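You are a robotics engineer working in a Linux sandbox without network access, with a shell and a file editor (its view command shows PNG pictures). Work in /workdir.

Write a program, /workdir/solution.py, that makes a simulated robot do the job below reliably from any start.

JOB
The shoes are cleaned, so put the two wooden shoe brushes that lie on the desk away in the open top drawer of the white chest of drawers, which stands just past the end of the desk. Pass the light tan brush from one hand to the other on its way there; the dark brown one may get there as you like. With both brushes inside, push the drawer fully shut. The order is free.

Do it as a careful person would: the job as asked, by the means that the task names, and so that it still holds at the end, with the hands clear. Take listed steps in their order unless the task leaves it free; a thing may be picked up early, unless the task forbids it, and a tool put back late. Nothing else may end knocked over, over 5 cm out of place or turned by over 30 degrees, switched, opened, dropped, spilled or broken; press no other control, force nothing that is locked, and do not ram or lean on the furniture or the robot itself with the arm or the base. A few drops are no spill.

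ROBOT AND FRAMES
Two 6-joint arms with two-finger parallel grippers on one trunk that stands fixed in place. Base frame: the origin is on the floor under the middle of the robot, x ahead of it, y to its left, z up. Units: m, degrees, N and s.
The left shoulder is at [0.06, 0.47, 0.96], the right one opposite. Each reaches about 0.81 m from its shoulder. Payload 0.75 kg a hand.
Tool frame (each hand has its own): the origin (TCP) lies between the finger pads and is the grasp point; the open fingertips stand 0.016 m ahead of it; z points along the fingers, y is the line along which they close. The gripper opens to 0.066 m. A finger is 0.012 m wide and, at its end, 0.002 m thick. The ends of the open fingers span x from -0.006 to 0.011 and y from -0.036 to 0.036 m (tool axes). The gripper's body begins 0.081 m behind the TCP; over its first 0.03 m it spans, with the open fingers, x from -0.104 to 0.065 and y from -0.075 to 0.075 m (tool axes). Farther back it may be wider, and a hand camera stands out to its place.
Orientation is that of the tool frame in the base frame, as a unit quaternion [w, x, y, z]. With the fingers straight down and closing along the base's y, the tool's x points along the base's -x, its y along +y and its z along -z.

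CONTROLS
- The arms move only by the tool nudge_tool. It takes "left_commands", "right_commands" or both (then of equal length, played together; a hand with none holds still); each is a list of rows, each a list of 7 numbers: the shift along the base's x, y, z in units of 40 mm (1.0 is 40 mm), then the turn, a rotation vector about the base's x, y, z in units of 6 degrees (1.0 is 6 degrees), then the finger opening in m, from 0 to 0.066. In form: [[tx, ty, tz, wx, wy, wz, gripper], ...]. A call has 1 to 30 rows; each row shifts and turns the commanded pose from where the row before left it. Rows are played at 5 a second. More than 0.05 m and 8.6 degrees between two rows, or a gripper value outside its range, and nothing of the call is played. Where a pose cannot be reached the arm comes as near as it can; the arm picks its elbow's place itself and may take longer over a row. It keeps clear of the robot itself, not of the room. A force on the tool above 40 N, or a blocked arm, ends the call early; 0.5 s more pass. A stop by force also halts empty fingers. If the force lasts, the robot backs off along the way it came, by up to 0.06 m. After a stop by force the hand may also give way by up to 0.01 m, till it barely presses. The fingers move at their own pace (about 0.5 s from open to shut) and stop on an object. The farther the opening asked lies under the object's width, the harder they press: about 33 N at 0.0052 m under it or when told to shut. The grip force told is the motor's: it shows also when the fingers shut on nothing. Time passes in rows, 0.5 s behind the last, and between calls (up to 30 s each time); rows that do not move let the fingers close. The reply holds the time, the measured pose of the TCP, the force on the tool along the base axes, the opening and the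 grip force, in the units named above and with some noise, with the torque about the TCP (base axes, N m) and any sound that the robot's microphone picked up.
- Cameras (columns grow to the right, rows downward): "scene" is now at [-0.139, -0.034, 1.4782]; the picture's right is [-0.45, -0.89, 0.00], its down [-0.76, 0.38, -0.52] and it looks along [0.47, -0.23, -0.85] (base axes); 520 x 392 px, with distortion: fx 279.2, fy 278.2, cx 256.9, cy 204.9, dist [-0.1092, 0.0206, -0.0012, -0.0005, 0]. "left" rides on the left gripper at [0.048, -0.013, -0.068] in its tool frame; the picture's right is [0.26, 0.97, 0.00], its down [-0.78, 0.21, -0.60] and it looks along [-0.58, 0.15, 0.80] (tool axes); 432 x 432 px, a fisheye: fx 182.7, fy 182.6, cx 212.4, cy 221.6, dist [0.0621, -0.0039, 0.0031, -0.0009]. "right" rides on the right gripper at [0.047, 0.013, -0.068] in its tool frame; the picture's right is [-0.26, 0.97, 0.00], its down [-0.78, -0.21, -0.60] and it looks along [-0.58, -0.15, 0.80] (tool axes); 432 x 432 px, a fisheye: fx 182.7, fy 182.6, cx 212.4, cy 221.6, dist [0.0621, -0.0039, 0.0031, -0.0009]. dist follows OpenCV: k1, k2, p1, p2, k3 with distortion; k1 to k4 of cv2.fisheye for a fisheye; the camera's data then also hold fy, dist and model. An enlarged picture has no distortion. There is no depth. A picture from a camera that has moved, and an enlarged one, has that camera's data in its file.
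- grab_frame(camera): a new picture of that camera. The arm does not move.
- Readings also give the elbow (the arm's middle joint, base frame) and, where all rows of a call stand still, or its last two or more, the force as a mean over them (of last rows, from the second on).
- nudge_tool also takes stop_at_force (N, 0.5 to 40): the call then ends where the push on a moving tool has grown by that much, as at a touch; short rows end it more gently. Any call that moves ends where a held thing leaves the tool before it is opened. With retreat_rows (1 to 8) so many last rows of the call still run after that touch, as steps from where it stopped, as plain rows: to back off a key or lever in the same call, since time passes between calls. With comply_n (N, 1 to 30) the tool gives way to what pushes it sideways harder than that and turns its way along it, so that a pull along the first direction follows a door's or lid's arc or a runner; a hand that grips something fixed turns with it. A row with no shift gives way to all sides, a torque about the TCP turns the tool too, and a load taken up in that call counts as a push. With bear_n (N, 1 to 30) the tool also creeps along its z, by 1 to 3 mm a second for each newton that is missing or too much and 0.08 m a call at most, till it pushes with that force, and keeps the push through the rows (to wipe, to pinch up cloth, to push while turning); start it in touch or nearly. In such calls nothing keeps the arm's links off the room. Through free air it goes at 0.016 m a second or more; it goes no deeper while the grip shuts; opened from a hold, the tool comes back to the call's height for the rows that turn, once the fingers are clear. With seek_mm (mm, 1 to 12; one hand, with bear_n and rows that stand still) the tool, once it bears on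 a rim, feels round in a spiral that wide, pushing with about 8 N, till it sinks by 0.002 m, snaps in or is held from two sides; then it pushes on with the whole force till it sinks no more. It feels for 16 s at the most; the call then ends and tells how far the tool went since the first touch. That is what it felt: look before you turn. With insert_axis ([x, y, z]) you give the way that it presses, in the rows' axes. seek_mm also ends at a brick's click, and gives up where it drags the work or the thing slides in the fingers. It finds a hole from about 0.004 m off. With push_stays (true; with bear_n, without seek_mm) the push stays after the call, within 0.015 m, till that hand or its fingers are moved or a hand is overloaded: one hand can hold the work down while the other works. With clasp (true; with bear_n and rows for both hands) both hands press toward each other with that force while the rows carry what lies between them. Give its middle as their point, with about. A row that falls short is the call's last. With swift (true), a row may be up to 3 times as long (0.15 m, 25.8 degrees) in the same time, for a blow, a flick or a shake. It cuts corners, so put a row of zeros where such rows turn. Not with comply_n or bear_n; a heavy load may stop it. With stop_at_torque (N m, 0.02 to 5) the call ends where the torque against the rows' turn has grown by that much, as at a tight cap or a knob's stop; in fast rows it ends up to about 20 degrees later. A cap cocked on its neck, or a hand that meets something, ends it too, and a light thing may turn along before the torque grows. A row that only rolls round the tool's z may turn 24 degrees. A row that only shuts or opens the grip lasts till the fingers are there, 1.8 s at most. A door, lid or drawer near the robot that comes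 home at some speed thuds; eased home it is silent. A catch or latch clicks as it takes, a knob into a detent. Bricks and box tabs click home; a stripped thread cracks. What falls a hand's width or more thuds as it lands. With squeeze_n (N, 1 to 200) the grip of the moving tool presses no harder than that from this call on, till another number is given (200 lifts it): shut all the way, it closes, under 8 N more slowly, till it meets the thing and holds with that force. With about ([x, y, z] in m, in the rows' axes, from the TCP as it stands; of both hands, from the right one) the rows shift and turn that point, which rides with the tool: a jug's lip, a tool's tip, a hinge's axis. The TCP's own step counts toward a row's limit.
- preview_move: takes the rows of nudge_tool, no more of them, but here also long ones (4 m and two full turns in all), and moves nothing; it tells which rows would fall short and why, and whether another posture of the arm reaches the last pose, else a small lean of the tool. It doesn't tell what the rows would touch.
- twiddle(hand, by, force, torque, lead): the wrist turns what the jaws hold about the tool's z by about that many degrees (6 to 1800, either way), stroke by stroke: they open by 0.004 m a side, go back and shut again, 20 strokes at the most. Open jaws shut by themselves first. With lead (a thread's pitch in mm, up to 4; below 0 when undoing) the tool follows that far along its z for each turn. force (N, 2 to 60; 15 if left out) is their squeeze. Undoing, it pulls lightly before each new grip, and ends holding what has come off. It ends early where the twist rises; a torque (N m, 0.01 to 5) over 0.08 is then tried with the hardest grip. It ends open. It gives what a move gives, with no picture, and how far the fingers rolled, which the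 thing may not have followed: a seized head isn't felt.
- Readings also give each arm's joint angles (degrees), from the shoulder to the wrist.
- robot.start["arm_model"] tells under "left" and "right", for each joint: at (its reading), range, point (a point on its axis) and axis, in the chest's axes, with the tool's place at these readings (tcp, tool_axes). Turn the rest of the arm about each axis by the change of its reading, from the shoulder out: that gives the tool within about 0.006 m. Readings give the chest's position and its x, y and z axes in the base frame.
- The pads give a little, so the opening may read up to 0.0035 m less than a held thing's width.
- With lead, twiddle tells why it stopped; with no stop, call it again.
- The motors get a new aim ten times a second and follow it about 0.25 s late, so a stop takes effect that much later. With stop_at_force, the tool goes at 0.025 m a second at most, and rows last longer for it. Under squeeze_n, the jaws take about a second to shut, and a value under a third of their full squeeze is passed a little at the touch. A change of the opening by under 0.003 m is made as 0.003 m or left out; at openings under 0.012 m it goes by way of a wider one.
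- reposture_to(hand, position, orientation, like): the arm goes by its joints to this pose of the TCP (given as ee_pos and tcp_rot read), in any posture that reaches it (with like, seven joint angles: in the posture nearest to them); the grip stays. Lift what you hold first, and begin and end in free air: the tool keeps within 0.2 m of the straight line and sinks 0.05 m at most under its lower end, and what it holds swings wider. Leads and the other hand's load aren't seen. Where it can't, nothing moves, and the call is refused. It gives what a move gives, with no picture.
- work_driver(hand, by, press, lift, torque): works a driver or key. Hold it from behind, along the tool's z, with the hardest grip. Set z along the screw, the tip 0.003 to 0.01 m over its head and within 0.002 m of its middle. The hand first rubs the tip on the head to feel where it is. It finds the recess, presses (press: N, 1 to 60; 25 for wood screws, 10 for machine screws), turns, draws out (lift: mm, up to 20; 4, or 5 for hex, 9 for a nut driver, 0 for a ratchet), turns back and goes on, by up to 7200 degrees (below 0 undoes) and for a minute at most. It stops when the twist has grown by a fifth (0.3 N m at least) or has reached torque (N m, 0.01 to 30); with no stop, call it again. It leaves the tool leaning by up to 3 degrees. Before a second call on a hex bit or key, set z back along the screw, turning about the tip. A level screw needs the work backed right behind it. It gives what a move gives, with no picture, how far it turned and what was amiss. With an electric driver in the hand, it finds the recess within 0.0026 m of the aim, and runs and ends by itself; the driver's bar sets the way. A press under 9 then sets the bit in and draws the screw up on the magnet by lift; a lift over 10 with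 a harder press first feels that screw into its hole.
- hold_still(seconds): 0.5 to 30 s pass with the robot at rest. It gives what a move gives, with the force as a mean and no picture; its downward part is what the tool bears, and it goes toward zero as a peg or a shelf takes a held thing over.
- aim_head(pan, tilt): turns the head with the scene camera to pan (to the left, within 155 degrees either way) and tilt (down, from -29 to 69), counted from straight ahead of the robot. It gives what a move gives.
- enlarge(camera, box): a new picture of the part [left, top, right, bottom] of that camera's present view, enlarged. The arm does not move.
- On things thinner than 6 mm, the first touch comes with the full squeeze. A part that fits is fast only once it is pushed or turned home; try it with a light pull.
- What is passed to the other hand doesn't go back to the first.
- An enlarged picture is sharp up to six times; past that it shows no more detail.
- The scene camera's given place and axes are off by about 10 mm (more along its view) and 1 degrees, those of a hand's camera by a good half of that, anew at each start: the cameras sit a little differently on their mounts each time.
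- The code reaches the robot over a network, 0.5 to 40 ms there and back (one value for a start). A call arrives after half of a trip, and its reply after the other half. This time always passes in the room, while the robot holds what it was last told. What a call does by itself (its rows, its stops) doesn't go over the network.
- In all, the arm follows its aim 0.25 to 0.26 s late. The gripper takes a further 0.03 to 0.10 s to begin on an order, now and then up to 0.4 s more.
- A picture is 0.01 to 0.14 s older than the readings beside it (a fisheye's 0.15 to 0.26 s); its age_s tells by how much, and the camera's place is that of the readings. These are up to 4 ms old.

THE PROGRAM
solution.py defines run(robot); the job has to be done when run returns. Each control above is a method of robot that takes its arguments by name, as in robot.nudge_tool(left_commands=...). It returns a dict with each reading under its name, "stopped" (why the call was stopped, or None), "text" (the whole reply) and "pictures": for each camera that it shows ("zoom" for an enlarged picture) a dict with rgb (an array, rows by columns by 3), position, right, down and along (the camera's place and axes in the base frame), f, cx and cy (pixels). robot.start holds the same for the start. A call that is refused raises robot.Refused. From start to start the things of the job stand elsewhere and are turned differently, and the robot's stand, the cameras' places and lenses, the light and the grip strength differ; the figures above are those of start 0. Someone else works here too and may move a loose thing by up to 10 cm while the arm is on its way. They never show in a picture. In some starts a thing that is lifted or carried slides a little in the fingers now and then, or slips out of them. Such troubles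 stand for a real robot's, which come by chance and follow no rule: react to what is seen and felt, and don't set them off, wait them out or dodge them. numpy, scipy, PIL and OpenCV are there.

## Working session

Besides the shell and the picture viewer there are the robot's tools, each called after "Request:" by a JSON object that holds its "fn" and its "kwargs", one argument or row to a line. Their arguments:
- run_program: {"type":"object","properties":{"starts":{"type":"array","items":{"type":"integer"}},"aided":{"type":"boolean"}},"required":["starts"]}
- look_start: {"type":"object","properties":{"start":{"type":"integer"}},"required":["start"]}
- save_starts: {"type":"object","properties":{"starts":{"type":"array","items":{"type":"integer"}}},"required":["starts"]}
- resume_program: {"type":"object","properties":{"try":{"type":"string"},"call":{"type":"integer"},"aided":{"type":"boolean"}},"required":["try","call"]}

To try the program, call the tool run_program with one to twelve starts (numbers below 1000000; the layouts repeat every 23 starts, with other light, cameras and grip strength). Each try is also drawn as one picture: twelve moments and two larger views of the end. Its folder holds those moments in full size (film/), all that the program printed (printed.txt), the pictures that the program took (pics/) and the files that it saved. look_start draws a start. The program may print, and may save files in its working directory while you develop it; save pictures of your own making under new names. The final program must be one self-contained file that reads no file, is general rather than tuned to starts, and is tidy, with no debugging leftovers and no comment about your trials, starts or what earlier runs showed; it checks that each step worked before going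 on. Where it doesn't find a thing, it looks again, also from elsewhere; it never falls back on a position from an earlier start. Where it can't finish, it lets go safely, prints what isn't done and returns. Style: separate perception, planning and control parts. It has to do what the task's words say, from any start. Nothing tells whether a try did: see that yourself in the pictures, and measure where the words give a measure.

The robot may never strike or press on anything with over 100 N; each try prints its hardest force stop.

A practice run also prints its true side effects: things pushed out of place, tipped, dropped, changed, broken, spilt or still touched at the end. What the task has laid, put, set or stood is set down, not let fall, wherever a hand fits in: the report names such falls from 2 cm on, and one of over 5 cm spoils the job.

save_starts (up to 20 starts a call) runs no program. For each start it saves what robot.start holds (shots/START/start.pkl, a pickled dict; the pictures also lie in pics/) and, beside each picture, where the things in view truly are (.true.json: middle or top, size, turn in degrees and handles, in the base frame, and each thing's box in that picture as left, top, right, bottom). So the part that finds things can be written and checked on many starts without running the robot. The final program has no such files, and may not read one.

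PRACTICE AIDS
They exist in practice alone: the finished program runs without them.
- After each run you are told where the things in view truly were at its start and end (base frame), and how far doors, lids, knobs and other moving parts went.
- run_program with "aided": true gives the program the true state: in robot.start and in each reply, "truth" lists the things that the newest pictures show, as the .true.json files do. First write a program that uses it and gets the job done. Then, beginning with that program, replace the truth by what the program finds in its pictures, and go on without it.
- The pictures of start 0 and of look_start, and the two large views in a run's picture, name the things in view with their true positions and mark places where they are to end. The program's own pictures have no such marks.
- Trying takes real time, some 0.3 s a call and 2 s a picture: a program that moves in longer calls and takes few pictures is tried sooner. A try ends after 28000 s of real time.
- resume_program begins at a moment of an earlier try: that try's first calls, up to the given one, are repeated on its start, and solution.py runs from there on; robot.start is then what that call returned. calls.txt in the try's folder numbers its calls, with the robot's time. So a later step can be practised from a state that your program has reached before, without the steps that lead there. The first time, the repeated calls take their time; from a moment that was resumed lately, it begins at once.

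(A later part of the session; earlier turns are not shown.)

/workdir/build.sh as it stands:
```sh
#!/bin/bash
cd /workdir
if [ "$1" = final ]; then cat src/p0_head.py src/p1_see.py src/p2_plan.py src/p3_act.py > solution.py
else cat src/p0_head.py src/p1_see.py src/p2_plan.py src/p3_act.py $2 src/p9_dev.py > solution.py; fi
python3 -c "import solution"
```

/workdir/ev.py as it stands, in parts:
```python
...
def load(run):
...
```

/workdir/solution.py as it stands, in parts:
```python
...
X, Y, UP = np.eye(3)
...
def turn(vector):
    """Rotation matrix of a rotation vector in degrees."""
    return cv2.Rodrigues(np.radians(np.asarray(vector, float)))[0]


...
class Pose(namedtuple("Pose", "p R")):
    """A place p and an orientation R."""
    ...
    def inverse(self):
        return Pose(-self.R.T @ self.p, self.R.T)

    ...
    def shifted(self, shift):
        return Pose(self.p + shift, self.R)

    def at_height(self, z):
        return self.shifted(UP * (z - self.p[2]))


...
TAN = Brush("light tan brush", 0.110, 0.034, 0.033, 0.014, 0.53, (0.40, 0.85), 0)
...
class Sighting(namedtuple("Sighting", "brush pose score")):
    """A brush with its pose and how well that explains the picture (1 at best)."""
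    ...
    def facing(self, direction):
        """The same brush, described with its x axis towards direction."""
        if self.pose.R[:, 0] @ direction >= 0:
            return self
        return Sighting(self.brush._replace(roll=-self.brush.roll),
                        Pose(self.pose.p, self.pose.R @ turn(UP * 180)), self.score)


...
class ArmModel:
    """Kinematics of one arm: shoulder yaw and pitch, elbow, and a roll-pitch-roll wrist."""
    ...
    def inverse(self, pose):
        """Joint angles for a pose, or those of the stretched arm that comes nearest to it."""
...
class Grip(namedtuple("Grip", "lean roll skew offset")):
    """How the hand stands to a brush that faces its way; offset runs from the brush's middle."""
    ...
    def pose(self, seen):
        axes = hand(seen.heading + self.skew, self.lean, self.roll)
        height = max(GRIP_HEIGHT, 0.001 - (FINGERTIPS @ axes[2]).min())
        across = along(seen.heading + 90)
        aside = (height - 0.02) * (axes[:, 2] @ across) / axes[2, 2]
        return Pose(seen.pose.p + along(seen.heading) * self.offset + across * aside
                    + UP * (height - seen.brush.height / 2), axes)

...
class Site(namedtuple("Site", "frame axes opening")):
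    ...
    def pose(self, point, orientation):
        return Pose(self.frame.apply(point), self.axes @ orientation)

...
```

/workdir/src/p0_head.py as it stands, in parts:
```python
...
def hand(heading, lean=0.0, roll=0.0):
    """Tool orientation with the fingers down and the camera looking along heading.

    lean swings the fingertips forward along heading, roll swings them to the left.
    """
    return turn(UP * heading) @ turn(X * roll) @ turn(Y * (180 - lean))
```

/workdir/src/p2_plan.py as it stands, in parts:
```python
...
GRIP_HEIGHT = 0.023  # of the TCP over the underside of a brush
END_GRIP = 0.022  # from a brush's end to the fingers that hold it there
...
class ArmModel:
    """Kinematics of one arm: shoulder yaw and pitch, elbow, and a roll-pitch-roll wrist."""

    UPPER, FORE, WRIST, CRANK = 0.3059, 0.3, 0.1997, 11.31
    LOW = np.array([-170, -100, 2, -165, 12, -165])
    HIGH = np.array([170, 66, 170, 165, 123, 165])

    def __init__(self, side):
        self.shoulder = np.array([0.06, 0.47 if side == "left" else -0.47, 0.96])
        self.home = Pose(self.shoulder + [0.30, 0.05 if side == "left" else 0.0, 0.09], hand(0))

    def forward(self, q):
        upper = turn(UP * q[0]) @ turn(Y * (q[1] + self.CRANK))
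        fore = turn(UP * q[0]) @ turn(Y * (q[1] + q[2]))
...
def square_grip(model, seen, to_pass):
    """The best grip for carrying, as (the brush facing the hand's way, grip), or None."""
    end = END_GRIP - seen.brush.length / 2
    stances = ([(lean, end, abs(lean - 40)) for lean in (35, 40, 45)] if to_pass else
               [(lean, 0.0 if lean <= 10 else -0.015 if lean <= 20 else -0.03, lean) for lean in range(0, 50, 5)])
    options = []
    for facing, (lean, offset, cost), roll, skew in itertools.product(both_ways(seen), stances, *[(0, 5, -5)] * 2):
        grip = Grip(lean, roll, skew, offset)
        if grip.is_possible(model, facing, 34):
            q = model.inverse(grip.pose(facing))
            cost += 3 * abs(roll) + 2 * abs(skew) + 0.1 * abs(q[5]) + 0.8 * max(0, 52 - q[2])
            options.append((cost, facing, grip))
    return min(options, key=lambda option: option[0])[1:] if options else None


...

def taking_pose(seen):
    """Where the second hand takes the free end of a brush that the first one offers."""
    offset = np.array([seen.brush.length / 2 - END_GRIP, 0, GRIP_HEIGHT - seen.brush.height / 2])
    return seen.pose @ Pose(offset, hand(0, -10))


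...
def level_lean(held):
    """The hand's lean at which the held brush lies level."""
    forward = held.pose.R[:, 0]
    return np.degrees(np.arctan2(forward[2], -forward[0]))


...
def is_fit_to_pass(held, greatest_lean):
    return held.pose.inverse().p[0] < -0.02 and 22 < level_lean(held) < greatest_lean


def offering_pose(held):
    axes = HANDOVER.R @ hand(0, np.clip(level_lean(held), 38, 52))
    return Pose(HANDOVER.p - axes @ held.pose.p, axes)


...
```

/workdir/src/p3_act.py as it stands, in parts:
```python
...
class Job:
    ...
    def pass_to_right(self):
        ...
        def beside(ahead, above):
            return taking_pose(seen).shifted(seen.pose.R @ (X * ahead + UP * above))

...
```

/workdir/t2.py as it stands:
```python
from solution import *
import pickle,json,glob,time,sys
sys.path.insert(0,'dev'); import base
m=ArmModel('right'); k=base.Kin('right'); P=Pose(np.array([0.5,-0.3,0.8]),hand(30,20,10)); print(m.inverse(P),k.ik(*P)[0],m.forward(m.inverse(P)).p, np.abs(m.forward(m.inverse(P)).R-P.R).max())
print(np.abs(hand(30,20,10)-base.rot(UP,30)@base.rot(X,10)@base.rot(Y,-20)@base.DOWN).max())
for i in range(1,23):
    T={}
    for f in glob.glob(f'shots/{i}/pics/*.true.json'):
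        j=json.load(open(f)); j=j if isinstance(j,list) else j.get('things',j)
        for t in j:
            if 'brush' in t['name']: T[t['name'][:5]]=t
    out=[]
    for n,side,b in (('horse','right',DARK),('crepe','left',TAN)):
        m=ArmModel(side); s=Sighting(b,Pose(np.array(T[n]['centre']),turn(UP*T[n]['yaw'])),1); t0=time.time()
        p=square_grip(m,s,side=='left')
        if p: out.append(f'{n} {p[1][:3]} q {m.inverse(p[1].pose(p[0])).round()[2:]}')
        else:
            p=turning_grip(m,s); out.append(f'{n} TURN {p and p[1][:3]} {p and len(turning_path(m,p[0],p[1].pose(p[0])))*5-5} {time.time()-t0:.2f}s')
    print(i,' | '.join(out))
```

```bash
cd /workdir && python3 - <<'E'
from solution import *
import pickle,json,glob
st=pickle.load(open('shots/0/start.pkl','rb'))
for j in st['arm_model']['left']['joints'] if 'joints' in st['arm_model']['left'] else []: print(j)
m=ArmModel('left')
for i in (3,6,8,9,11,13):
    T={}
    for f in glob.glob(f'shots/{i}/pics/*.true.json'):
        j=json.load(open(f)); j=j if isinstance(j,list) else j.get('things',j)
        for t in j:
            if 'brush' in t['name']: T[t['name'][:5]]=t
    s=Sighting(TAN,Pose(np.array(T['crepe']['centre']),turn(UP*T['crepe']['yaw'])),1).facing(X)
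    print(i,s.pose.p.round(3),round(s.heading))
    for lean in (15,20,25,30,35,40):
        g=Grip(lean,0,0,-0.033)
        print('   ',lean,m.inverse(g.pose(s)).round()[2:],m.inverse(g.pose(s).shifted(UP*0.07)).round()[2:],m.inverse(g.pose(s).at_height(0.93)).round()[2:])
E
```

```text
3 [0.596 0.445 0.766] 36
    15 [ 89.  16.  42. -56.] [ 87.  14.  51. -53.] [ 80.  12.  64. -49.]
    20 [ 92.  24.  38. -64.] [ 90.  20.  46. -59.] [ 84.  17.  59. -54.]
    25 [ 95.  34.  34. -74.] [ 94.  28.  42. -66.] [ 88.  23.  55. -59.]
    30 [ 98.  46.  32. -86.] [ 97.  37.  39. -76.] [ 92.  29.  51. -65.]
    35 [100.  58.  32. -99.] [100.  47.  37. -86.] [ 95.  37.  48. -72.]
    40 [ 102.   70.   33. -112.] [102.  58.  37. -97.] [ 98.  46.  45. -81.]
6 [0.587 0.513 0.766] -41
    15 [ 89. -17.  44.  65.] [ 87. -15.  53.  61.] [ 80. -13.  66.  58.]
    20 [ 91. -25.  40.  73.] [ 90. -22.  49.  68.] [ 83. -18.  62.  62.]
    25 [ 94. -35.  38.  82.] [ 93. -29.  46.  75.] [ 87. -24.  58.  67.]
    30 [ 96. -45.  37.  93.] [ 96. -38.  44.  83.] [ 90. -31.  55.  73.]
    35 [ 98. -55.  37. 103.] [ 98. -47.  43.  92.] [ 93. -38.  53.  80.]
    40 [100. -65.  38. 114.] [100. -56.  43. 101.] [ 96. -46.  52.  87.]
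8 [0.756 0.565 0.766] -10
    15 [11. -5. 76. 21.] [11. -5. 83. 20.] [11. -5. 91. 19.]
    20 [11. -7. 71. 22.] [11. -7. 78. 21.] [11. -7. 86. 20.]
    25 [ 36. -11.  54.  26.] [ 33. -10.  62.  24.] [11. -9. 81. 21.]
    30 [ 47. -16.  44.  31.] [ 45. -14.  51.  28.] [ 33. -12.  65.  24.]
    35 [ 54. -22.  35.  37.] [ 53. -19.  42.  33.] [ 45. -16.  54.  28.]
    40 [ 60. -32.  28.  47.] [ 60. -26.  34.  40.] [ 54. -21.  45.  33.]
9 [0.669 0.561 0.766] 1
    15 [69. -3. 47. 10.] [66. -3. 55. 10.] [58. -2. 69.  9.]
    20 [75. -5. 38. 12.] [73. -4. 47. 11.] [66. -4. 60. 10.]
    25 [80. -8. 30. 15.] [79. -6. 39. 13.] [72. -5. 51. 12.]
    30 [ 85. -13.  22.  20.] [84. -9. 30. 16.] [78. -7. 43. 13.]
    35 [ 89. -24.  14.  31.] [ 89. -15.  22.  22.] [ 84. -10.  35.  16.]
    40 [ 93. -54.   8.  62.] [ 93. -26.  15.  33.] [ 89. -14.  27.  21.]
11 [0.602 0.586 0.766] 2
    15 [89. -5. 37. 16.] [87. -4. 46. 14.] [81. -4. 59. 13.]
    20 [94. -9. 29. 19.] [92. -7. 38. 17.] [86. -5. 52. 15.]
    25 [ 98. -15.  21.  26.] [ 97. -11.  31.  21.] [91. -8. 44. 17.]
    30 [102. -28.  14.  39.] [102. -17.  23.  27.] [ 96. -11.  37.  20.]
    35 [106. -60.   9.  71.] [106. -29.  16.  39.] [101. -16.  30.  25.]
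    40 [ 109. -112.   10.  123.] [109. -55.  11.  65.] [105. -24.  23.  33.]
13 [0.592 0.434 0.766] 1
    15 [96.  3. 33. -8.] [94.  2. 43. -7.] [87.  2. 57. -7.]
    20 [100.   5.  25. -10.] [99.  4. 35. -9.] [92.  3. 49. -7.]
    25 [104.   9.  17. -14.] [103.   6.  27. -11.] [97.  4. 42. -9.]
    30 [108.  20.   9. -25.] [107.  10.  20. -15.] [102.   6.  34. -10.]
    35 [112.  80.   4. -85.] [111.  19.  12. -24.] [106.   9.  26. -13.]
    40 [ 115.  150.    9. -155.] [115.  55.   5. -61.] [111.  14.  19. -19.]
```

```bash
cd /workdir && python3 - <<'E'
import re
p='src/p2_plan.py'; s=open(p).read()
s=s.replace("""    LOW = np.array([-170, -100, 2, -165, 12, -165])
    HIGH = np.array([170, 66, 170, 165, 123, 165])""","""    LOW = np.array([-170, -100, 2, -115, 12, -165])
    HIGH = np.array([170, 66, 170, 115, 123, 165])""")
s=s.replace("""[(lean, end, abs(lean - 40)) for lean in (35, 40, 45)]""","""[(lean, end, abs(lean - 40)) for lean in range(15, 50, 5)]""")
s=s.replace("""0.1 * abs(q[5]) + 0.8 * max(0, 52 - q[2])""","""0.1 * abs(q[5]) + 0.8 * max(0, 52 - q[2]) + 2 * max(0, 22 - q[4])""")
s=s.replace('''def taking_pose(seen):
    """Where the second hand takes the free end of a brush that the first one offers."""
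    offset = np.array([seen.brush.length / 2 - END_GRIP, 0, GRIP_HEIGHT - seen.brush.height / 2])
    return seen.pose @ Pose(offset, hand(0, -10))
''','''def taking_pose(seen, held):
    """Where the second hand takes the free end of a brush, leaning away from the first one."""
    offset = np.array([seen.brush.length / 2 - END_GRIP, 0, GRIP_HEIGHT - seen.brush.height / 2])
    return seen.pose @ Pose(offset, hand(0, np.clip(level_lean(held) - 50, -35, -10)))
''')
s=s.replace("22 < level_lean(held) < greatest_lean","10 < level_lean(held) < greatest_lean")
s=s.replace("np.clip(level_lean(held), 38, 52)","np.clip(level_lean(held), 38, 47)")
open(p,'w').write(s)
p='src/p3_act.py'; s=open(p).read()
s=s.replace("taking_pose(seen).shifted","taking_pose(seen, giver.held).shifted")
open(p,'w').write(s)
E
./build.sh && python3 t2.py
```

```text
[ 15.16339581  28.7080432  105.57615745  28.02814379  31.46992535
 -35.31348019] [ 15.16339581  28.7080432  105.57615745  28.02814379  31.46992535
 -35.31348019] [ 0.5 -0.3  0.8] 1.1102230246251565e-16
1.6653345369377348e-16
1 horse (30, 0, 0) q [ 41. -31.  65.  80.] | crepe (40, 0, 0) q [ 66. -42.  71. 116.]
2 horse (0, 0, 0) q [98. -0. 48. 89.] | crepe (40, 0, 0) q [ 71. -50.  51.  99.]
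3 horse (0, 0, 0) q [43. -0. 75. 53.] | crepe (40, 0, 0) q [ 102.   70.   33. -112.]
4 horse (25, 0, 0) q [ 42. -22.  58.  57.] | crepe (40, 0, 0) q [ 54.  44.  47. -78.]
5 horse (0, 0, 0) q [ 35.   0.  79. -81.] | crepe (40, 0, 0) q [ 75. -52.  36.  85.]
6 horse (0, 0, 0) q [77. -0. 58.  9.] | crepe (40, 0, 0) q [100. -65.  38. 114.]
7 horse (0, 0, 0) q [76. -0. 59.  2.] | crepe (40, 0, 0) q [ 82. -44.  66. 125.]
8 horse (25, 0, 0) q [ 55.  17.  47. -41.] | crepe (40, 0, 0) q [ 60. -32.  28.  47.]
9 horse (0, 0, 0) q [ 75.   0.  59. -61.] | crepe (30, 0, 0) q [ 85. -13.  22.  20.]
10 horse (20, 0, 0) q [54. -8. 50. 23.] | crepe (40, 0, 0) q [  51.   43.   71. -104.]
11 horse (20, 0, 0) q [ 51. -11.  52.  32.] | crepe (25, 0, 0) q [ 98. -15.  21.  26.]
12 horse TURN (35, -15, -10) 65 0.09s | crepe (40, 0, 0) q [  68.   43.   69. -115.]
13 horse (15, 0, 0) q [59. -9. 54. 34.] | crepe (20, 0, 0) q [100.   5.  25. -10.]
14 horse (15, 0, 0) q [ 47.  11.  61. -43.] | crepe TURN (30, -15, -5) 65 0.06s
15 horse TURN (30, 10, 10) 75 0.06s | crepe (40, 0, 0) q [ 89. -56.  46. 110.]
16 horse (0, 0, 0) q [68. -0. 63.  7.] | crepe (40, 0, 0) q [  59.   41.   76. -116.]
17 horse (0, 0, 0) q [53. -0. 70. 82.] | crepe (40, 0, 0) q [ 65. -49.  45.  87.]
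18 horse (0, 0, 0) q [ 48.   0.  73. -30.] | crepe (40, 0, 0) q [  55.   41.   76. -113.]
19 horse (25, 0, 0) q [ 51. -16.  49.  39.] | crepe TURN (30, 25, 5) 75 0.11s
20 horse (15, 0, 0) q [ 40.  14.  69. -63.] | crepe (25, 5, 5) q [ 39. -26.  75. 104.]
21 horse (5, 0, 0) q [ 46.   4.  70. -48.] | crepe (40, 0, 0) q [  86.   47.   62. -123.]
22 horse (20, 0, 0) q [51.  0. 50. -1.] | crepe (40, 0, 0) q [ 77. -53.  46.  99.]
```

Request:
{"fn": "run_program", "kwargs": {
  "starts": [3,29],
  "aided": true
}}

```text
start 3: the program ran to its end; ended at 184 s after 126 calls; force stops 0; side effects: none; picture: runs/011_start3/film.png
truly, at the start (base frame, m): horsehair buffing brush middle [0.62, -0.309, 0.768], turned 143.0 degrees; top chest drawer inside top [0.06, -0.851, 0.692], turned 180.0 degrees; crepe suede brush middle [0.596, 0.445, 0.766], turned -144.0 degrees; top chest drawer middle [0.06, -0.791, 0.723], slid to 0.2 (shut 0.0, open 0.343); lint roller middle [0.618, 0.183, 0.776], turned 0.0 degrees
truly, at the end (base frame, m): crepe suede brush middle [0.105, -0.962, 0.708], turned 179.0 degrees; top chest drawer middle [0.06, -0.991, 0.723], slid to -0.0 (shut 0.0, open 0.343)
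truly, parts that move: top chest drawer slides from 0 (shut) to 343 (open) mm: 200 at the start, -0 to 229.6 on the way, -0 at the end; desk lamp switch slides from 0 (shut) to 2 (open) mm: -0 at the start, -0 to -0 on the way, -0 at the end; lint roller drum turns from 0 (shut) to 360 (open) degrees: 0 at the start, 0 to 0 on the way, 0 at the end; second chest drawer slides from 0 (shut) to 343 (open) mm: 0 at the start, 0 to 0 on the way, 0 at the end; third chest drawer slides from 0 (shut) to 343 (open) mm: 0 at the start, 0 to 0 on the way, 0 at the end
plan dark right [ 0.621 -0.31   0.768] -33 0 (5, 0, 0)
plan ligh left [0.597 0.439 0.768] 32 0 (40, 0, 0)
shut at 0.0078
Both brushes are in the drawer and it is shut.

start 29: the program ran to its end; ended at 188 s after 126 calls; force stops 0; side effects: none; picture: runs/011_start29/film.png
truly, at the start (base frame, m): horsehair buffing brush middle [0.566, -0.424, 0.768], turned -4.0 degrees; top chest drawer inside top [0.01, -0.901, 0.692], turned 180.0 degrees; crepe suede brush middle [0.587, 0.513, 0.766], turned 139.0 degrees; top chest drawer middle [0.01, -0.841, 0.723], slid to 0.2 (shut 0.0, open 0.343)
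truly, at the end (base frame, m): crepe suede brush middle [0.059, -1.014, 0.708], turned -180.0 degrees; top chest drawer middle [0.01, -1.041, 0.723], slid to -0.0 (shut 0.0, open 0.343)
truly, parts that move: top chest drawer slides from 0 (shut) to 343 (open) mm: 200 at the start, -0 to 232.5 on the way, -0 at the end; desk lamp switch slides from 0 (shut) to 2 (open) mm: -0 at the start, -0 to -0 on the way, -0 at the end; lint roller drum turns from 0 (shut) to 360 (open) degrees: 0 at the start, 0 to 0 on the way, 0 at the end; second chest drawer slides from 0 (shut) to 343 (open) mm: 0 at the start, 0 to 0 on the way, 0 at the end
plan dark right [ 0.564 -0.422  0.762] -6 0 (0, 0, 0)
plan ligh left [0.585 0.515 0.767] -40 0 (40, 0, 0)
shut at 0.0067
Both brushes are in the drawer and it is shut.
```

View /workdir/runs/011_start3/film.png

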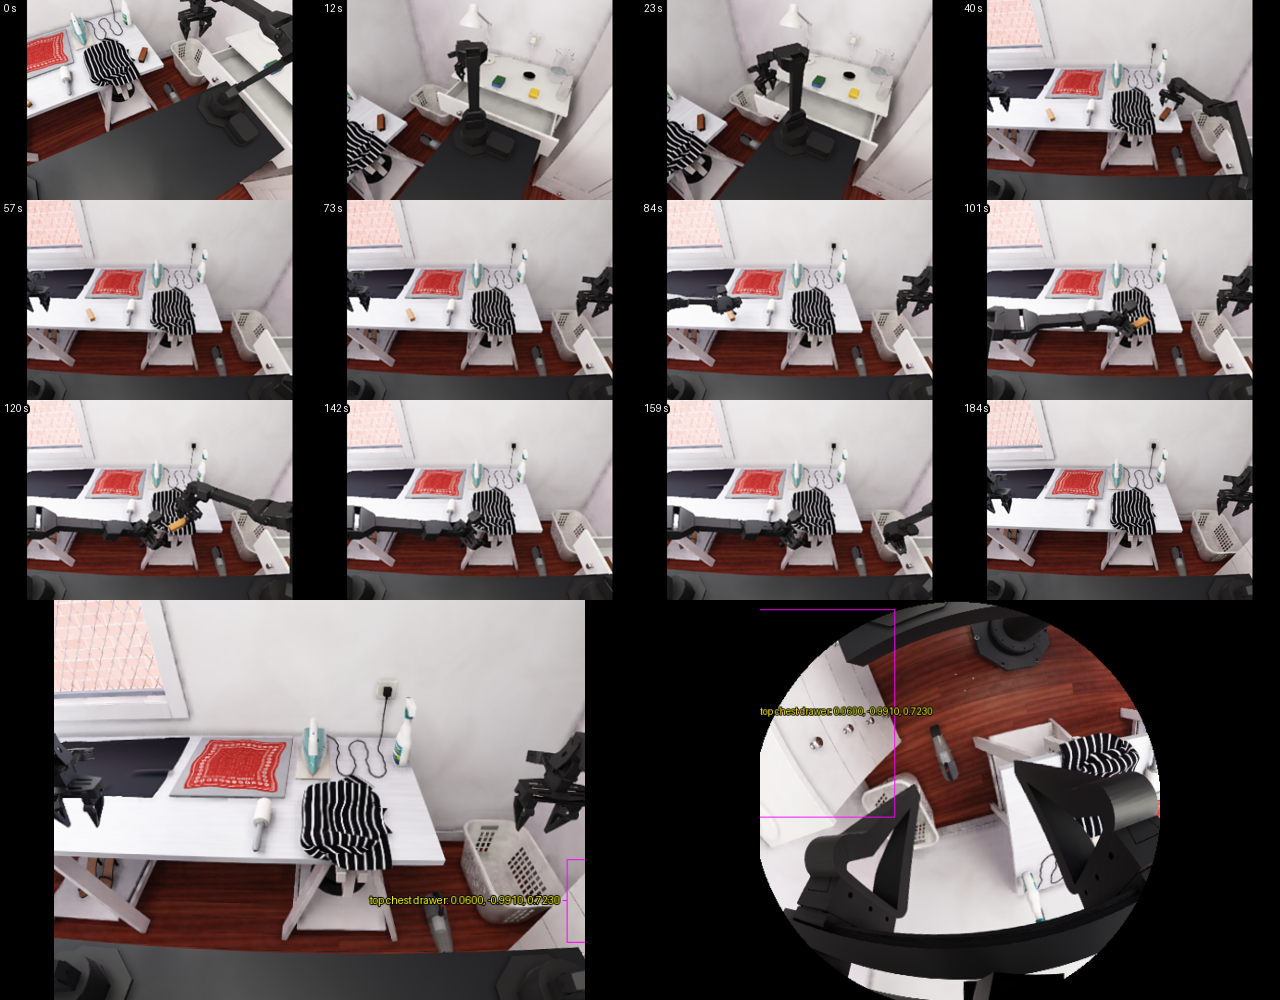

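```bash
cd /workdir && cat runs/011_start3/calls.txt | head -140 | cut -c1-150; ls runs/011_start3
```

```text
1 0.9 s nudge_tool
2 1.8 s nudge_tool
3 2.9 s nudge_tool
4 4.2 s nudge_tool
5 5.6 s aim_head
6 6.6 s hold_still
7 6.6 s grab_frame
8 11.1 s nudge_tool
9 12.1 s hold_still
10 12.1 s grab_frame
11 14.4 s nudge_tool
12 15.5 s nudge_tool
13 16.2 s nudge_tool
14 17.3 s nudge_tool
15 18.4 s nudge_tool
16 19.7 s nudge_tool
17 20.4 s nudge_tool
18 21.7 s nudge_tool
19 23.2 s nudge_tool
20 25.1 s nudge_tool
21 26.1 s hold_still
22 26.1 s grab_frame
23 29.8 s nudge_tool
24 31.5 s aim_head
25 32.5 s hold_still
26 32.5 s grab_frame
27 35.2 s nudge_tool
28 36.2 s hold_still
29 36.2 s grab_frame
30 39.7 s nudge_tool
31 40.7 s hold_still
32 40.7 s grab_frame
33 41.9 s nudge_tool
34 42.9 s hold_still
35 42.9 s grab_frame
36 44.2 s nudge_tool
37 44.9 s nudge_tool
38 45.9 s hold_still
39 45.9 s grab_frame
40 47.6 s nudge_tool
41 49.5 s nudge_tool
42 50.5 s hold_still
43 50.5 s grab_frame
44 56.9 s nudge_tool
45 57.9 s hold_still
46 57.9 s grab_frame
47 58.7 s nudge_tool
48 61.4 s nudge_tool
49 62.3 s nudge_tool
50 63.0 s nudge_tool
51 64.1 s nudge_tool
52 65.2 s nudge_tool
53 67.7 s nudge_tool
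54 68.6 s nudge_tool
55 69.6 s hold_still
56 69.6 s grab_frame
57 73.3 s nudge_tool
58 74.3 s aim_head
59 75.3 s hold_still
60 75.3 s grab_frame
61 77.8 s nudge_tool
62 78.8 s hold_still
63 78.8 s grab_frame
64 84.5 s nudge_tool
65 85.5 s hold_still
66 85.5 s grab_frame
67 86.7 s nudge_tool
68 87.7 s hold_still
69 87.7 s grab_frame
70 89.1 s nudge_tool
71 89.8 s nudge_tool
72 90.8 s hold_still
73 90.8 s grab_frame
74 92.5 s nudge_tool
75 94.5 s nudge_tool
76 95.5 s hold_still
77 95.5 s grab_frame
78 101.0 s nudge_tool
79 102.0 s hold_still
80 102.0 s grab_frame
81 107.7 s nudge_tool
82 108.7 s hold_still
83 108.8 s grab_frame
84 110.3 s nudge_tool
85 111.0 s nudge_tool
86 112.0 s hold_still
87 112.0 s grab_frame
88 113.4 s nudge_tool
89 114.4 s hold_still
90 114.4 s grab_frame
91 115.2 s nudge_tool
92 116.2 s hold_still
93 116.2 s grab_frame
94 117.8 s nudge_tool
95 118.9 s nudge_tool
96 120.4 s nudge_tool
97 127.0 s nudge_tool
98 129.9 s nudge_tool
99 130.9 s hold_still
100 130.9 s grab_frame
101 131.8 s nudge_tool
102 134.5 s nudge_tool
103 135.4 s nudge_tool
104 136.1 s nudge_tool
105 137.2 s nudge_tool
106 138.3 s nudge_tool
107 140.8 s nudge_tool
108 142.4 s nudge_tool
109 143.4 s hold_still
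110 143.4 s grab_frame
111 150.0 s nudge_tool
112 155.1 s nudge_tool
113 156.1 s hold_still
114 156.1 s grab_frame
115 157.7 s nudge_tool
116 159.0 s nudge_tool
117 159.9 s nudge_tool
118 163.6 s nudge_tool
119 166.8 s nudge_tool
120 168.0 s nudge_tool
121 169.9 s nudge_tool
122 171.2 s nudge_tool
123 172.1 s nudge_tool
124 173.0 s nudge_tool
125 179.1 s nudge_tool
126 183.8 s nudge_tool
calls.txt
film
film.png
log.pkl
pics
printed.txt
solution.py
```

Request:
{"fn": "run_program", "kwargs": {
  "starts": [0,12,14,15,19,20,16,32,11,13],
  "aided": true
}}

```text
start 0: the program ran to its end; ended at 199 s after 174 calls; force stops 12, the hardest at 46 N; side effects: shoe brush is still touched; picture: runs/012_start0/film.png
truly, at the start (base frame, m): horsehair buffing brush middle [0.626, -0.36, 0.768], turned -144.0 degrees; top chest drawer inside top [0.06, -0.851, 0.692], turned 180.0 degrees; top chest drawer middle [0.06, -0.791, 0.723], slid to 0.2 (shut 0.0, open 0.343); lint roller middle [0.618, 0.183, 0.776], turned 0.0 degrees
truly, at the end (base frame, m): horsehair buffing brush middle [0.264, -0.735, 0.709], turned -179.0 degrees; top chest drawer inside top [0.06, -0.828, 0.692], turned 180.0 degrees; crepe suede brush middle [0.539, 0.461, 0.8], turned 97.0 degrees; top chest drawer middle [0.06, -0.767, 0.723], slid to 0.2233 (shut 0.0, open 0.343); lint roller middle [0.618, 0.183, 0.776], turned 0.0 degrees; lint roller drum middle [0.675, 0.183, 0.776], turned to 0.0 degrees (shut 0.0, open 360.0)
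truly, parts that move: top chest drawer slides from 0 (shut) to 343 (open) mm: 200 at the start, 200 to 223.3 on the way, 223.3 at the end; desk lamp switch slides from 0 (shut) to 2 (open) mm: -0 at the start, -0 to -0 on the way, -0 at the end; second chest drawer slides from 0 (shut) to 343 (open) mm: 0 at the start, 0 to 0 on the way, 0 at the end; lint roller drum turns from 0 (shut) to 360 (open) degrees: 0 at the start, 0 to 0 on the way, 0 at the end
plan dark right [ 0.624 -0.359  0.766] 36 0 (0, 0, 0)
plan ligh left [0.532 0.471 0.768] -77 0 (40, 0, 0)
Setback: stopped in row 3 (left hand): the force on the tool passed its limit at 44 N (the readings are from after the stop); the commanded pose is now the measured one
Setback: stopped in row 3 (left hand): the force on the tool passed its limit at 43 N (the readings are from after the stop); the commanded pose is now the measured one
Setback: stopped in row 3 (left hand): the force on the tool passed its limit at 43 N (the readings are from after the stop); the commanded pose is now the measured one
Setback: stopped in row 3 (left hand): the force on the tool passed its limit at 44 N (the readings are from after the stop); the commanded pose is now the measured one
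Setback: stopped in row 3 (left hand): the force on the tool passed its limit at 46 N (the readings are from after the stop); the commanded pose is now the measured one
Setback: stopped in row 3 (left hand): the force on the tool passed its limit at 41 N (the readings are from after the stop); the commanded pose is now the measured one
Setback: stopped in row 3 (left hand): the force on the tool passed its limit at 40 N (the readings are from after the stop); the commanded pose is now the measured one
Setback: stopped in row 3 (left hand): the force on the tool passed its limit at 40 N (the readings are from after the stop); the commanded pose is now the measured one
Setback: stopped in row 3 (left hand): the force on the tool passed its limit at 41 N (the readings are from after the stop); the commanded pose is now the measured one
Setback: stopped in row 3 (left hand): the force on the tool passed its limit at 42 N (the readings are from after the stop); the commanded pose is now the measured one
Setback: stopped in row 3 (left hand): the force on the tool passed its limit at 40 N (the readings are from after the stop); the commanded pose is now the measured one
Setback: stopped in row 3 (left hand): the force on the tool passed its limit at 41 N (the readings are from after the stop); the commanded pose is now the measured one
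Not done: the light tan brush is not in the drawer; the light tan brush was not passed from hand to hand; the drawer is not shut.

start 12: the program ran to its end; ended at 279 s after 185 calls; force stops 0; side effects: none; picture: runs/012_start12/film.png
truly, at the start (base frame, m): horsehair buffing brush middle [0.735, -0.35, 0.768], turned -102.0 degrees; top chest drawer inside top [0.11, -0.851, 0.692], turned 180.0 degrees; crepe suede brush middle [0.59, 0.586, 0.766], turned -90.0 degrees; top chest drawer middle [0.11, -0.791, 0.723], slid to 0.2 (shut 0.0, open 0.343)
truly, at the end (base frame, m): horsehair buffing brush middle [0.712, -0.329, 0.768], turned -103.0 degrees; top chest drawer inside top [0.11, -0.825, 0.692], turned 180.0 degrees; crepe suede brush middle [0.316, -0.736, 0.708], turned 178.0 degrees; top chest drawer middle [0.11, -0.765, 0.723], slid to 0.2259 (shut 0.0, open 0.343)
truly, parts that move: top chest drawer slides from 0 (shut) to 343 (open) mm: 200 at the start, 200 to 225.9 on the way, 225.9 at the end; desk lamp switch slides from 0 (shut) to 2 (open) mm: -0 at the start, -0 to -0 on the way, -0 at the end; spray bottle trigger turns from 0 (shut) to 20 (open) degrees: -0 at the start, -0 to -0 on the way, -0 at the end; lint roller drum turns from 0 (shut) to 360 (open) degrees: 0 at the start, 0 to 0 on the way, 0 at the end; second chest drawer slides from 0 (shut) to 343 (open) mm: 0 at the start, 0 to 0 on the way, 0 at the end
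plan dark right [ 0.735 -0.357  0.763] 83 0 None
turn (35, -20, -10)
Setback: the dark brown brush lies too far off for this grip
plan dark right [ 0.736 -0.355  0.762] -97 0 None
turn (35, -20, -10)
Setback: the dark brown brush lies too far off for this grip
plan dark right [ 0.735 -0.354  0.762] -97 0 None
turn (35, -20, -10)
Setback: the dark brown brush is no longer where it was
plan dark right [ 0.714 -0.333  0.758] -99 0 None
turn (35, -15, -5)
Setback: the dark brown brush is no longer where it was
plan dark right [ 0.714 -0.334  0.76 ] -99 0 None
turn (35, -15, -5)
Setback: the dark brown brush is no longer where it was
plan dark right [ 0.714 -0.333  0.759] -99 0 None
turn (35, -15, -5)
Setback: the dark brown brush is no longer where it was
plan dark right [ 0.714 -0.333  0.759] -99 0 None
turn (35, -15, -5)
Setback: the dark brown brush is no longer where it was
plan dark right [ 0.714 -0.334  0.76 ] -99 0 None
turn (35, -15, -5)
Setback: the dark brown brush is no longer where it was
plan ligh left [0.596 0.582 0.769] -86 0 (40, 0, 0)
Not done: the dark brown brush is not in the drawer; the drawer is not shut.

start 14: the program ran to its end; ended at 281 s after 204 calls; force stops 0; side effects: none; picture: runs/012_start14/film.png
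truly, at the start (base frame, m): horsehair buffing brush middle [0.687, -0.411, 0.768], turned 40.0 degrees; top chest drawer inside top [0.11, -0.951, 0.692], turned 180.0 degrees; crepe suede brush middle [0.724, 0.346, 0.766], turned 58.0 degrees; top chest drawer middle [0.11, -0.891, 0.723], slid to 0.2 (shut 0.0, open 0.343); lint roller middle [0.668, 0.083, 0.776], turned 0.0 degrees
truly, at the end (base frame, m): horsehair buffing brush middle [0.314, -0.835, 0.709], turned 3.0 degrees; top chest drawer inside top [0.11, -0.922, 0.692], turned 180.0 degrees; crepe suede brush middle [0.724, 0.346, 0.766], turned 58.0 degrees; top chest drawer middle [0.11, -0.862, 0.723], slid to 0.229 (shut 0.0, open 0.343)
truly, parts that move: top chest drawer slides from 0 (shut) to 343 (open) mm: 200 at the start, 200 to 229 on the way, 229 at the end; desk lamp switch slides from 0 (shut) to 2 (open) mm: -0 at the start, -0 to -0 on the way, -0 at the end; second chest drawer slides from 0 (shut) to 343 (open) mm: 0 at the start, 0 to 0 on the way, 0 at the end; lint roller drum turns from 0 (shut) to 360 (open) degrees: 0 at the start, 0 to 0 on the way, 0 at the end
plan dark right [ 0.689 -0.407  0.765] 40 0 (15, 0, 0)
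plan ligh left [0.728 0.345 0.768] 58 0 None
turn (35, -15, -10)
Setback: the light tan brush is not between the fingers
plan ligh left [0.727 0.345 0.768] 58 0 None
turn (35, -15, -10)
Setback: the light tan brush is not between the fingers
plan ligh left [0.728 0.345 0.768] 58 0 None
turn (35, -15, -10)
Setback: the light tan brush is not between the fingers
plan ligh left [0.727 0.345 0.769] 59 0 None
turn (35, -15, -10)
Setback: the light tan brush is not between the fingers
plan ligh left [0.727 0.345 0.769] 58 0 None
turn (35, -15, -10)
Setback: the light tan brush is not between the fingers
plan ligh left [0.728 0.345 0.769] 58 0 None
turn (35, -15, -10)
Setback: the light tan brush is not between the fingers
plan ligh left [0.728 0.345 0.768] 58 0 None
turn (35, -15, -10)
Setback: the light tan brush is not between the fingers
plan ligh left [0.728 0.345 0.768] 58 0 None
turn (35, -15, -10)
Setback: the light tan brush is not between the fingers
Not done: the light tan brush is not in the drawer; the light tan brush was not passed from hand to hand; the drawer is not shut.

start 15: the program ran to its end; ended at 255 s after 164 calls; force stops 0; side effects: none; picture: runs/012_start15/film.png
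truly, at the start (base frame, m): horsehair buffing brush middle [0.688, -0.348, 0.768], turned 109.0 degrees; top chest drawer inside top [0.06, -0.851, 0.692], turned 180.0 degrees; crepe suede brush middle [0.609, 0.51, 0.766], turned 131.0 degrees; top chest drawer middle [0.06, -0.791, 0.723], slid to 0.2 (shut 0.0, open 0.343); lint roller middle [0.618, 0.183, 0.776], turned 0.0 degrees
truly, at the end (base frame, m): horsehair buffing brush middle [0.688, -0.348, 0.768], turned 109.0 degrees; top chest drawer inside top [0.06, -0.821, 0.692], turned 180.0 degrees; crepe suede brush middle [0.267, -0.732, 0.708], turned 179.0 degrees; top chest drawer middle [0.06, -0.761, 0.723], slid to 0.2298 (shut 0.0, open 0.343)
truly, parts that move: top chest drawer slides from 0 (shut) to 343 (open) mm: 200 at the start, 200 to 229.8 on the way, 229.8 at the end; desk lamp switch slides from 0 (shut) to 2 (open) mm: -0 at the start, -0 to -0 on the way, -0 at the end; lint roller drum turns from 0 (shut) to 360 (open) degrees: 0 at the start, 0 to 0 on the way, 0 at the end; second chest drawer slides from 0 (shut) to 343 (open) mm: 0 at the start, 0 to 0 on the way, 0 at the end
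plan dark right [ 0.688 -0.35   0.77 ] -69 0 None
turn (20, 10, 5)
Setback: the dark brown brush lies too far off for this grip
plan dark right [ 0.688 -0.349  0.769] -69 0 None
turn (35, 10, 10)
Setback: the dark brown brush lies too far off for this grip
plan dark right [ 0.688 -0.349  0.768] -69 0 None
turn (35, 10, 10)
Setback: the dark brown brush lies too far off for this grip
plan dark right [ 0.688 -0.349  0.768] -69 0 None
turn (20, 10, 5)
Setback: the dark brown brush lies too far off for this grip
plan dark right [ 0.688 -0.349  0.768] 111 0 None
turn (35, 10, 10)
Setback: the dark brown brush lies too far off for this grip
plan dark right [ 0.688 -0.349  0.768] -69 0 None
turn (20, 10, 5)
Setback: the dark brown brush lies too far off for this grip
plan dark right [ 0.688 -0.349  0.768] -69 0 None
turn (35, 10, 10)
Setback: the dark brown brush lies too far off for this grip
plan dark right [ 0.688 -0.349  0.768] -69 0 None
turn (20, 10, 5)
Setback: the dark brown brush lies too far off for this grip
plan ligh left [0.608 0.503 0.772] -45 0 (40, 0, 0)
Not done: the dark brown brush is not in the drawer; the drawer is not shut.

start 19: the program ran to its end; ended at 242 s after 176 calls; force stops 0; side effects: none; picture: runs/012_start19/film.png
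truly, at the start (base frame, m): horsehair buffing brush middle [0.729, -0.409, 0.768], turned 160.0 degrees; top chest drawer inside top [0.11, -0.901, 0.692], turned 180.0 degrees; crepe suede brush middle [0.742, 0.513, 0.766], turned -74.0 degrees; top chest drawer middle [0.11, -0.841, 0.723], slid to 0.2 (shut 0.0, open 0.343); lint roller middle [0.668, 0.133, 0.776], turned 0.0 degrees
truly, at the end (base frame, m): crepe suede brush middle [0.156, -1.012, 0.708], turned 0.0 degrees; top chest drawer middle [0.11, -1.041, 0.723], slid to -0.0 (shut 0.0, open 0.343)
truly, parts that move: top chest drawer slides from 0 (shut) to 343 (open) mm: 200 at the start, 0 to 228.6 on the way, -0 at the end; desk lamp switch slides from 0 (shut) to 2 (open) mm: -0 at the start, -0 to -0 on the way, -0 at the end; second chest drawer slides from 0 (shut) to 343 (open) mm: 0 at the start, 0 to 0 on the way, 0 at the end; lint roller drum turns from 0 (shut) to 360 (open) degrees: 0 at the start, 0 to 0 on the way, 0 at the end; third chest drawer slides from 0 (shut) to 343 (open) mm: 0 at the start, 0 to 0 on the way, 0 at the end
plan dark right [ 0.744 -0.41   0.774] -25 0 (30, 0, 0)
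Setback: the dark brown brush is no longer where it was
plan dark right [ 0.693 -0.359  0.772] -26 0 (20, 0, 0)
plan ligh left [0.741 0.511 0.767] -74 0 None
turn (25, 20, 10)
plan ligh left [0.743 0.513 0.769] 4 0 (35, 0, 0)
shut at -0.0189
Both brushes are in the drawer and it is shut.

start 20: the program ran to its end; ended at 245 s after 156 calls; force stops 0; side effects: none; picture: runs/012_start20/film.png
truly, at the start (base frame, m): horsehair buffing brush middle [0.668, -0.33, 0.768], turned 67.0 degrees; top chest drawer inside top [0.06, -0.851, 0.692], turned 180.0 degrees; crepe suede brush middle [0.661, 0.464, 0.766], turned 90.0 degrees; top chest drawer middle [0.06, -0.791, 0.723], slid to 0.2 (shut 0.0, open 0.343); lint roller middle [0.618, 0.183, 0.776], turned 0.0 degrees
truly, at the end (base frame, m): horsehair buffing brush middle [0.264, -0.737, 0.709], turned -2.0 degrees; top chest drawer inside top [0.06, -0.821, 0.692], turned 180.0 degrees; crepe suede brush middle [0.661, 0.464, 0.766], turned 90.0 degrees; top chest drawer middle [0.06, -0.76, 0.723], slid to 0.2304 (shut 0.0, open 0.343)
truly, parts that move: top chest drawer slides from 0 (shut) to 343 (open) mm: 200 at the start, 199.2 to 230.4 on the way, 230.4 at the end; desk lamp switch slides from 0 (shut) to 2 (open) mm: -0 at the start, -0 to -0 on the way, -0 at the end; second chest drawer slides from 0 (shut) to 343 (open) mm: 0 at the start, 0 to 0 on the way, 0 at the end; lint roller drum turns from 0 (shut) to 360 (open) degrees: 0 at the start, 0 to 0 on the way, 0 at the end
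plan dark right [ 0.674 -0.337  0.762] 69 0 (25, 0, 0)
Setback: the dark brown brush is not between the fingers
plan dark right [ 0.645 -0.344  0.767] 69 0 (15, 0, 0)
plan ligh left [0.655 0.46  0.764] -88 0 (35, 5, 5)
Setback: the light tan brush lies too far off for this grip
plan ligh left [0.655 0.461 0.764] -88 0 (35, 5, 5)
Setback: the light tan brush lies too far off for this grip
plan ligh left [0.656 0.461 0.764] -88 0 (35, 5, 5)
Setback: the light tan brush lies too far off for this grip
plan ligh left [0.656 0.461 0.764] -88 0 (35, 5, 5)
Setback: the light tan brush lies too far off for this grip
plan ligh left [0.656 0.461 0.763] -88 0 (35, 5, 5)
Setback: the light tan brush lies too far off for this grip
plan ligh left [0.655 0.461 0.764] -88 0 (35, 5, 5)
Setback: the light tan brush lies too far off for this grip
plan ligh left [0.656 0.461 0.763] -87 0 (35, 5, 5)
Setback: the light tan brush lies too far off for this grip
plan ligh left [0.656 0.461 0.763] -87 0 (35, 5, 5)
Setback: the light tan brush lies too far off for this grip
Not done: the light tan brush is not in the drawer; the light tan brush was not passed from hand to hand; the drawer is not shut.

start 16: the program ran to its end; ended at 206 s after 135 calls; force stops 0; side effects: none; picture: runs/012_start16/film.png
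truly, at the start (base frame, m): horsehair buffing brush middle [0.579, -0.345, 0.768], turned 7.0 degrees; top chest drawer inside top [0.06, -0.851, 0.692], turned 180.0 degrees; crepe suede brush middle [0.601, 0.547, 0.766], turned -88.0 degrees; top chest drawer middle [0.06, -0.791, 0.723], slid to 0.2 (shut 0.0, open 0.343); lint roller middle [0.618, 0.183, 0.776], turned 0.0 degrees
truly, at the end (base frame, m): crepe suede brush middle [0.104, -0.963, 0.708], turned 0.0 degrees; top chest drawer middle [0.06, -0.991, 0.723], slid to -0.0 (shut 0.0, open 0.343)
truly, parts that move: top chest drawer slides from 0 (shut) to 343 (open) mm: 200 at the start, -0 to 234 on the way, -0 at the end; desk lamp switch slides from 0 (shut) to 2 (open) mm: -0 at the start, -0 to -0 on the way, -0 at the end; lint roller drum turns from 0 (shut) to 360 (open) degrees: 0 at the start, 0 to 0 on the way, 0 at the end; second chest drawer slides from 0 (shut) to 343 (open) mm: 0 at the start, 0 to 0 on the way, 0 at the end
plan dark right [ 0.578 -0.35   0.757] 8 0 (0, 0, 0)
plan ligh left [0.599 0.548 0.767] -89 0 (40, 0, 0)
Setback: the light tan brush is no longer where it was
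plan ligh left [0.606 0.453 0.766] -89 0 (40, 0, 0)
shut at -0.0032
Both brushes are in the drawer and it is shut.

start 32: the program ran to its end; ended at 183 s after 126 calls; force stops 0; side effects: none; picture: runs/012_start32/film.png
truly, at the start (base frame, m): horsehair buffing brush middle [0.561, -0.355, 0.768], turned 74.0 degrees; top chest drawer inside top [0.06, -0.851, 0.692], turned 180.0 degrees; crepe suede brush middle [0.669, 0.561, 0.766], turned -179.0 degrees; top chest drawer middle [0.06, -0.791, 0.723], slid to 0.2 (shut 0.0, open 0.343); lint roller middle [0.618, 0.183, 0.776], turned 0.0 degrees
truly, at the end (base frame, m): crepe suede brush middle [0.111, -0.958, 0.708], turned -179.0 degrees; top chest drawer middle [0.06, -0.991, 0.723], slid to -0.0 (shut 0.0, open 0.343)
truly, parts that move: top chest drawer slides from 0 (shut) to 343 (open) mm: 200 at the start, 0 to 226.8 on the way, -0 at the end; desk lamp switch slides from 0 (shut) to 2 (open) mm: -0 at the start, -0 to -0 on the way, -0 at the end; second chest drawer slides from 0 (shut) to 343 (open) mm: 0 at the start, 0 to 0 on the way, 0 at the end; lint roller drum turns from 0 (shut) to 360 (open) degrees: 0 at the start, 0 to 0 on the way, 0 at the end; third chest drawer slides from 0 (shut) to 343 (open) mm: 0 at the start, 0 to 0 on the way, 0 at the end
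plan dark right [ 0.555 -0.352  0.77 ] 70 0 (0, 0, 0)
plan ligh left [0.657 0.561 0.765] 0 0 (30, 0, 0)
shut at -0.0073
Both brushes are in the drawer and it is shut.

start 11: the program ran to its end; ended at 190 s after 133 calls; force stops 0; side effects: none; picture: runs/012_start11/film.png
truly, at the start (base frame, m): horsehair buffing brush middle [0.69, -0.332, 0.768], turned 169.0 degrees; top chest drawer inside top [0.06, -0.851, 0.692], turned 180.0 degrees; crepe suede brush middle [0.602, 0.586, 0.766], turned 2.0 degrees; top chest drawer middle [0.06, -0.791, 0.723], slid to 0.2 (shut 0.0, open 0.343); lint roller middle [0.618, 0.183, 0.776], turned 0.0 degrees
truly, at the end (base frame, m): crepe suede brush middle [0.106, -0.96, 0.708], turned -2.0 degrees; top chest drawer middle [0.06, -0.991, 0.723], slid to -0.0 (shut 0.0, open 0.343)
truly, parts that move: top chest drawer slides from 0 (shut) to 343 (open) mm: 200 at the start, -0 to 226.4 on the way, -0 at the end; desk lamp switch slides from 0 (shut) to 2 (open) mm: -0 at the start, -0 to -0 on the way, -0 at the end; lint roller drum turns from 0 (shut) to 360 (open) degrees: 0 at the start, 0 to 0 on the way, 0 at the end; second chest drawer slides from 0 (shut) to 343 (open) mm: 0 at the start, 0 to 0 on the way, 0 at the end
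plan dark right [ 0.697 -0.334  0.765] -11 0 (20, 0, 0)
plan ligh left [0.602 0.576 0.764] 8 0 (20, 0, 0)
shut at -0.0052
Both brushes are in the drawer and it is shut.

start 13: the program ran to its end; ended at 188 s after 137 calls; force stops 0; side effects: none; picture: runs/012_start13/film.png
truly, at the start (base frame, m): horsehair buffing brush middle [0.671, -0.416, 0.768], turned 159.0 degrees; top chest drawer inside top [0.11, -0.901, 0.692], turned 180.0 degrees; crepe suede brush middle [0.592, 0.434, 0.766], turned 1.0 degrees; top chest drawer middle [0.11, -0.841, 0.723], slid to 0.2 (shut 0.0, open 0.343)
truly, at the end (base frame, m): crepe suede brush middle [0.153, -1.013, 0.708], turned 1.0 degrees; top chest drawer middle [0.11, -1.041, 0.723], slid to -0.0 (shut 0.0, open 0.343)
truly, parts that move: top chest drawer slides from 0 (shut) to 343 (open) mm: 200 at the start, -0 to 230.9 on the way, -0 at the end; desk lamp switch slides from 0 (shut) to 2 (open) mm: -0 at the start, -0 to -0 on the way, -0 at the end; lint roller drum turns from 0 (shut) to 360 (open) degrees: 0 at the start, 0 to 0 on the way, 0 at the end; second chest drawer slides from 0 (shut) to 343 (open) mm: 0 at the start, 0 to 0 on the way, 0 at the end; third chest drawer slides from 0 (shut) to 343 (open) mm: 0 at the start, 0 to 0 on the way, 0 at the end
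plan dark right [ 0.67  -0.417  0.763] -21 0 (15, 0, 0)
plan ligh left [0.598 0.434 0.771] 0 0 (20, 0, 0)
shut at 0.006
Both brushes are in the drawer and it is shut.
```

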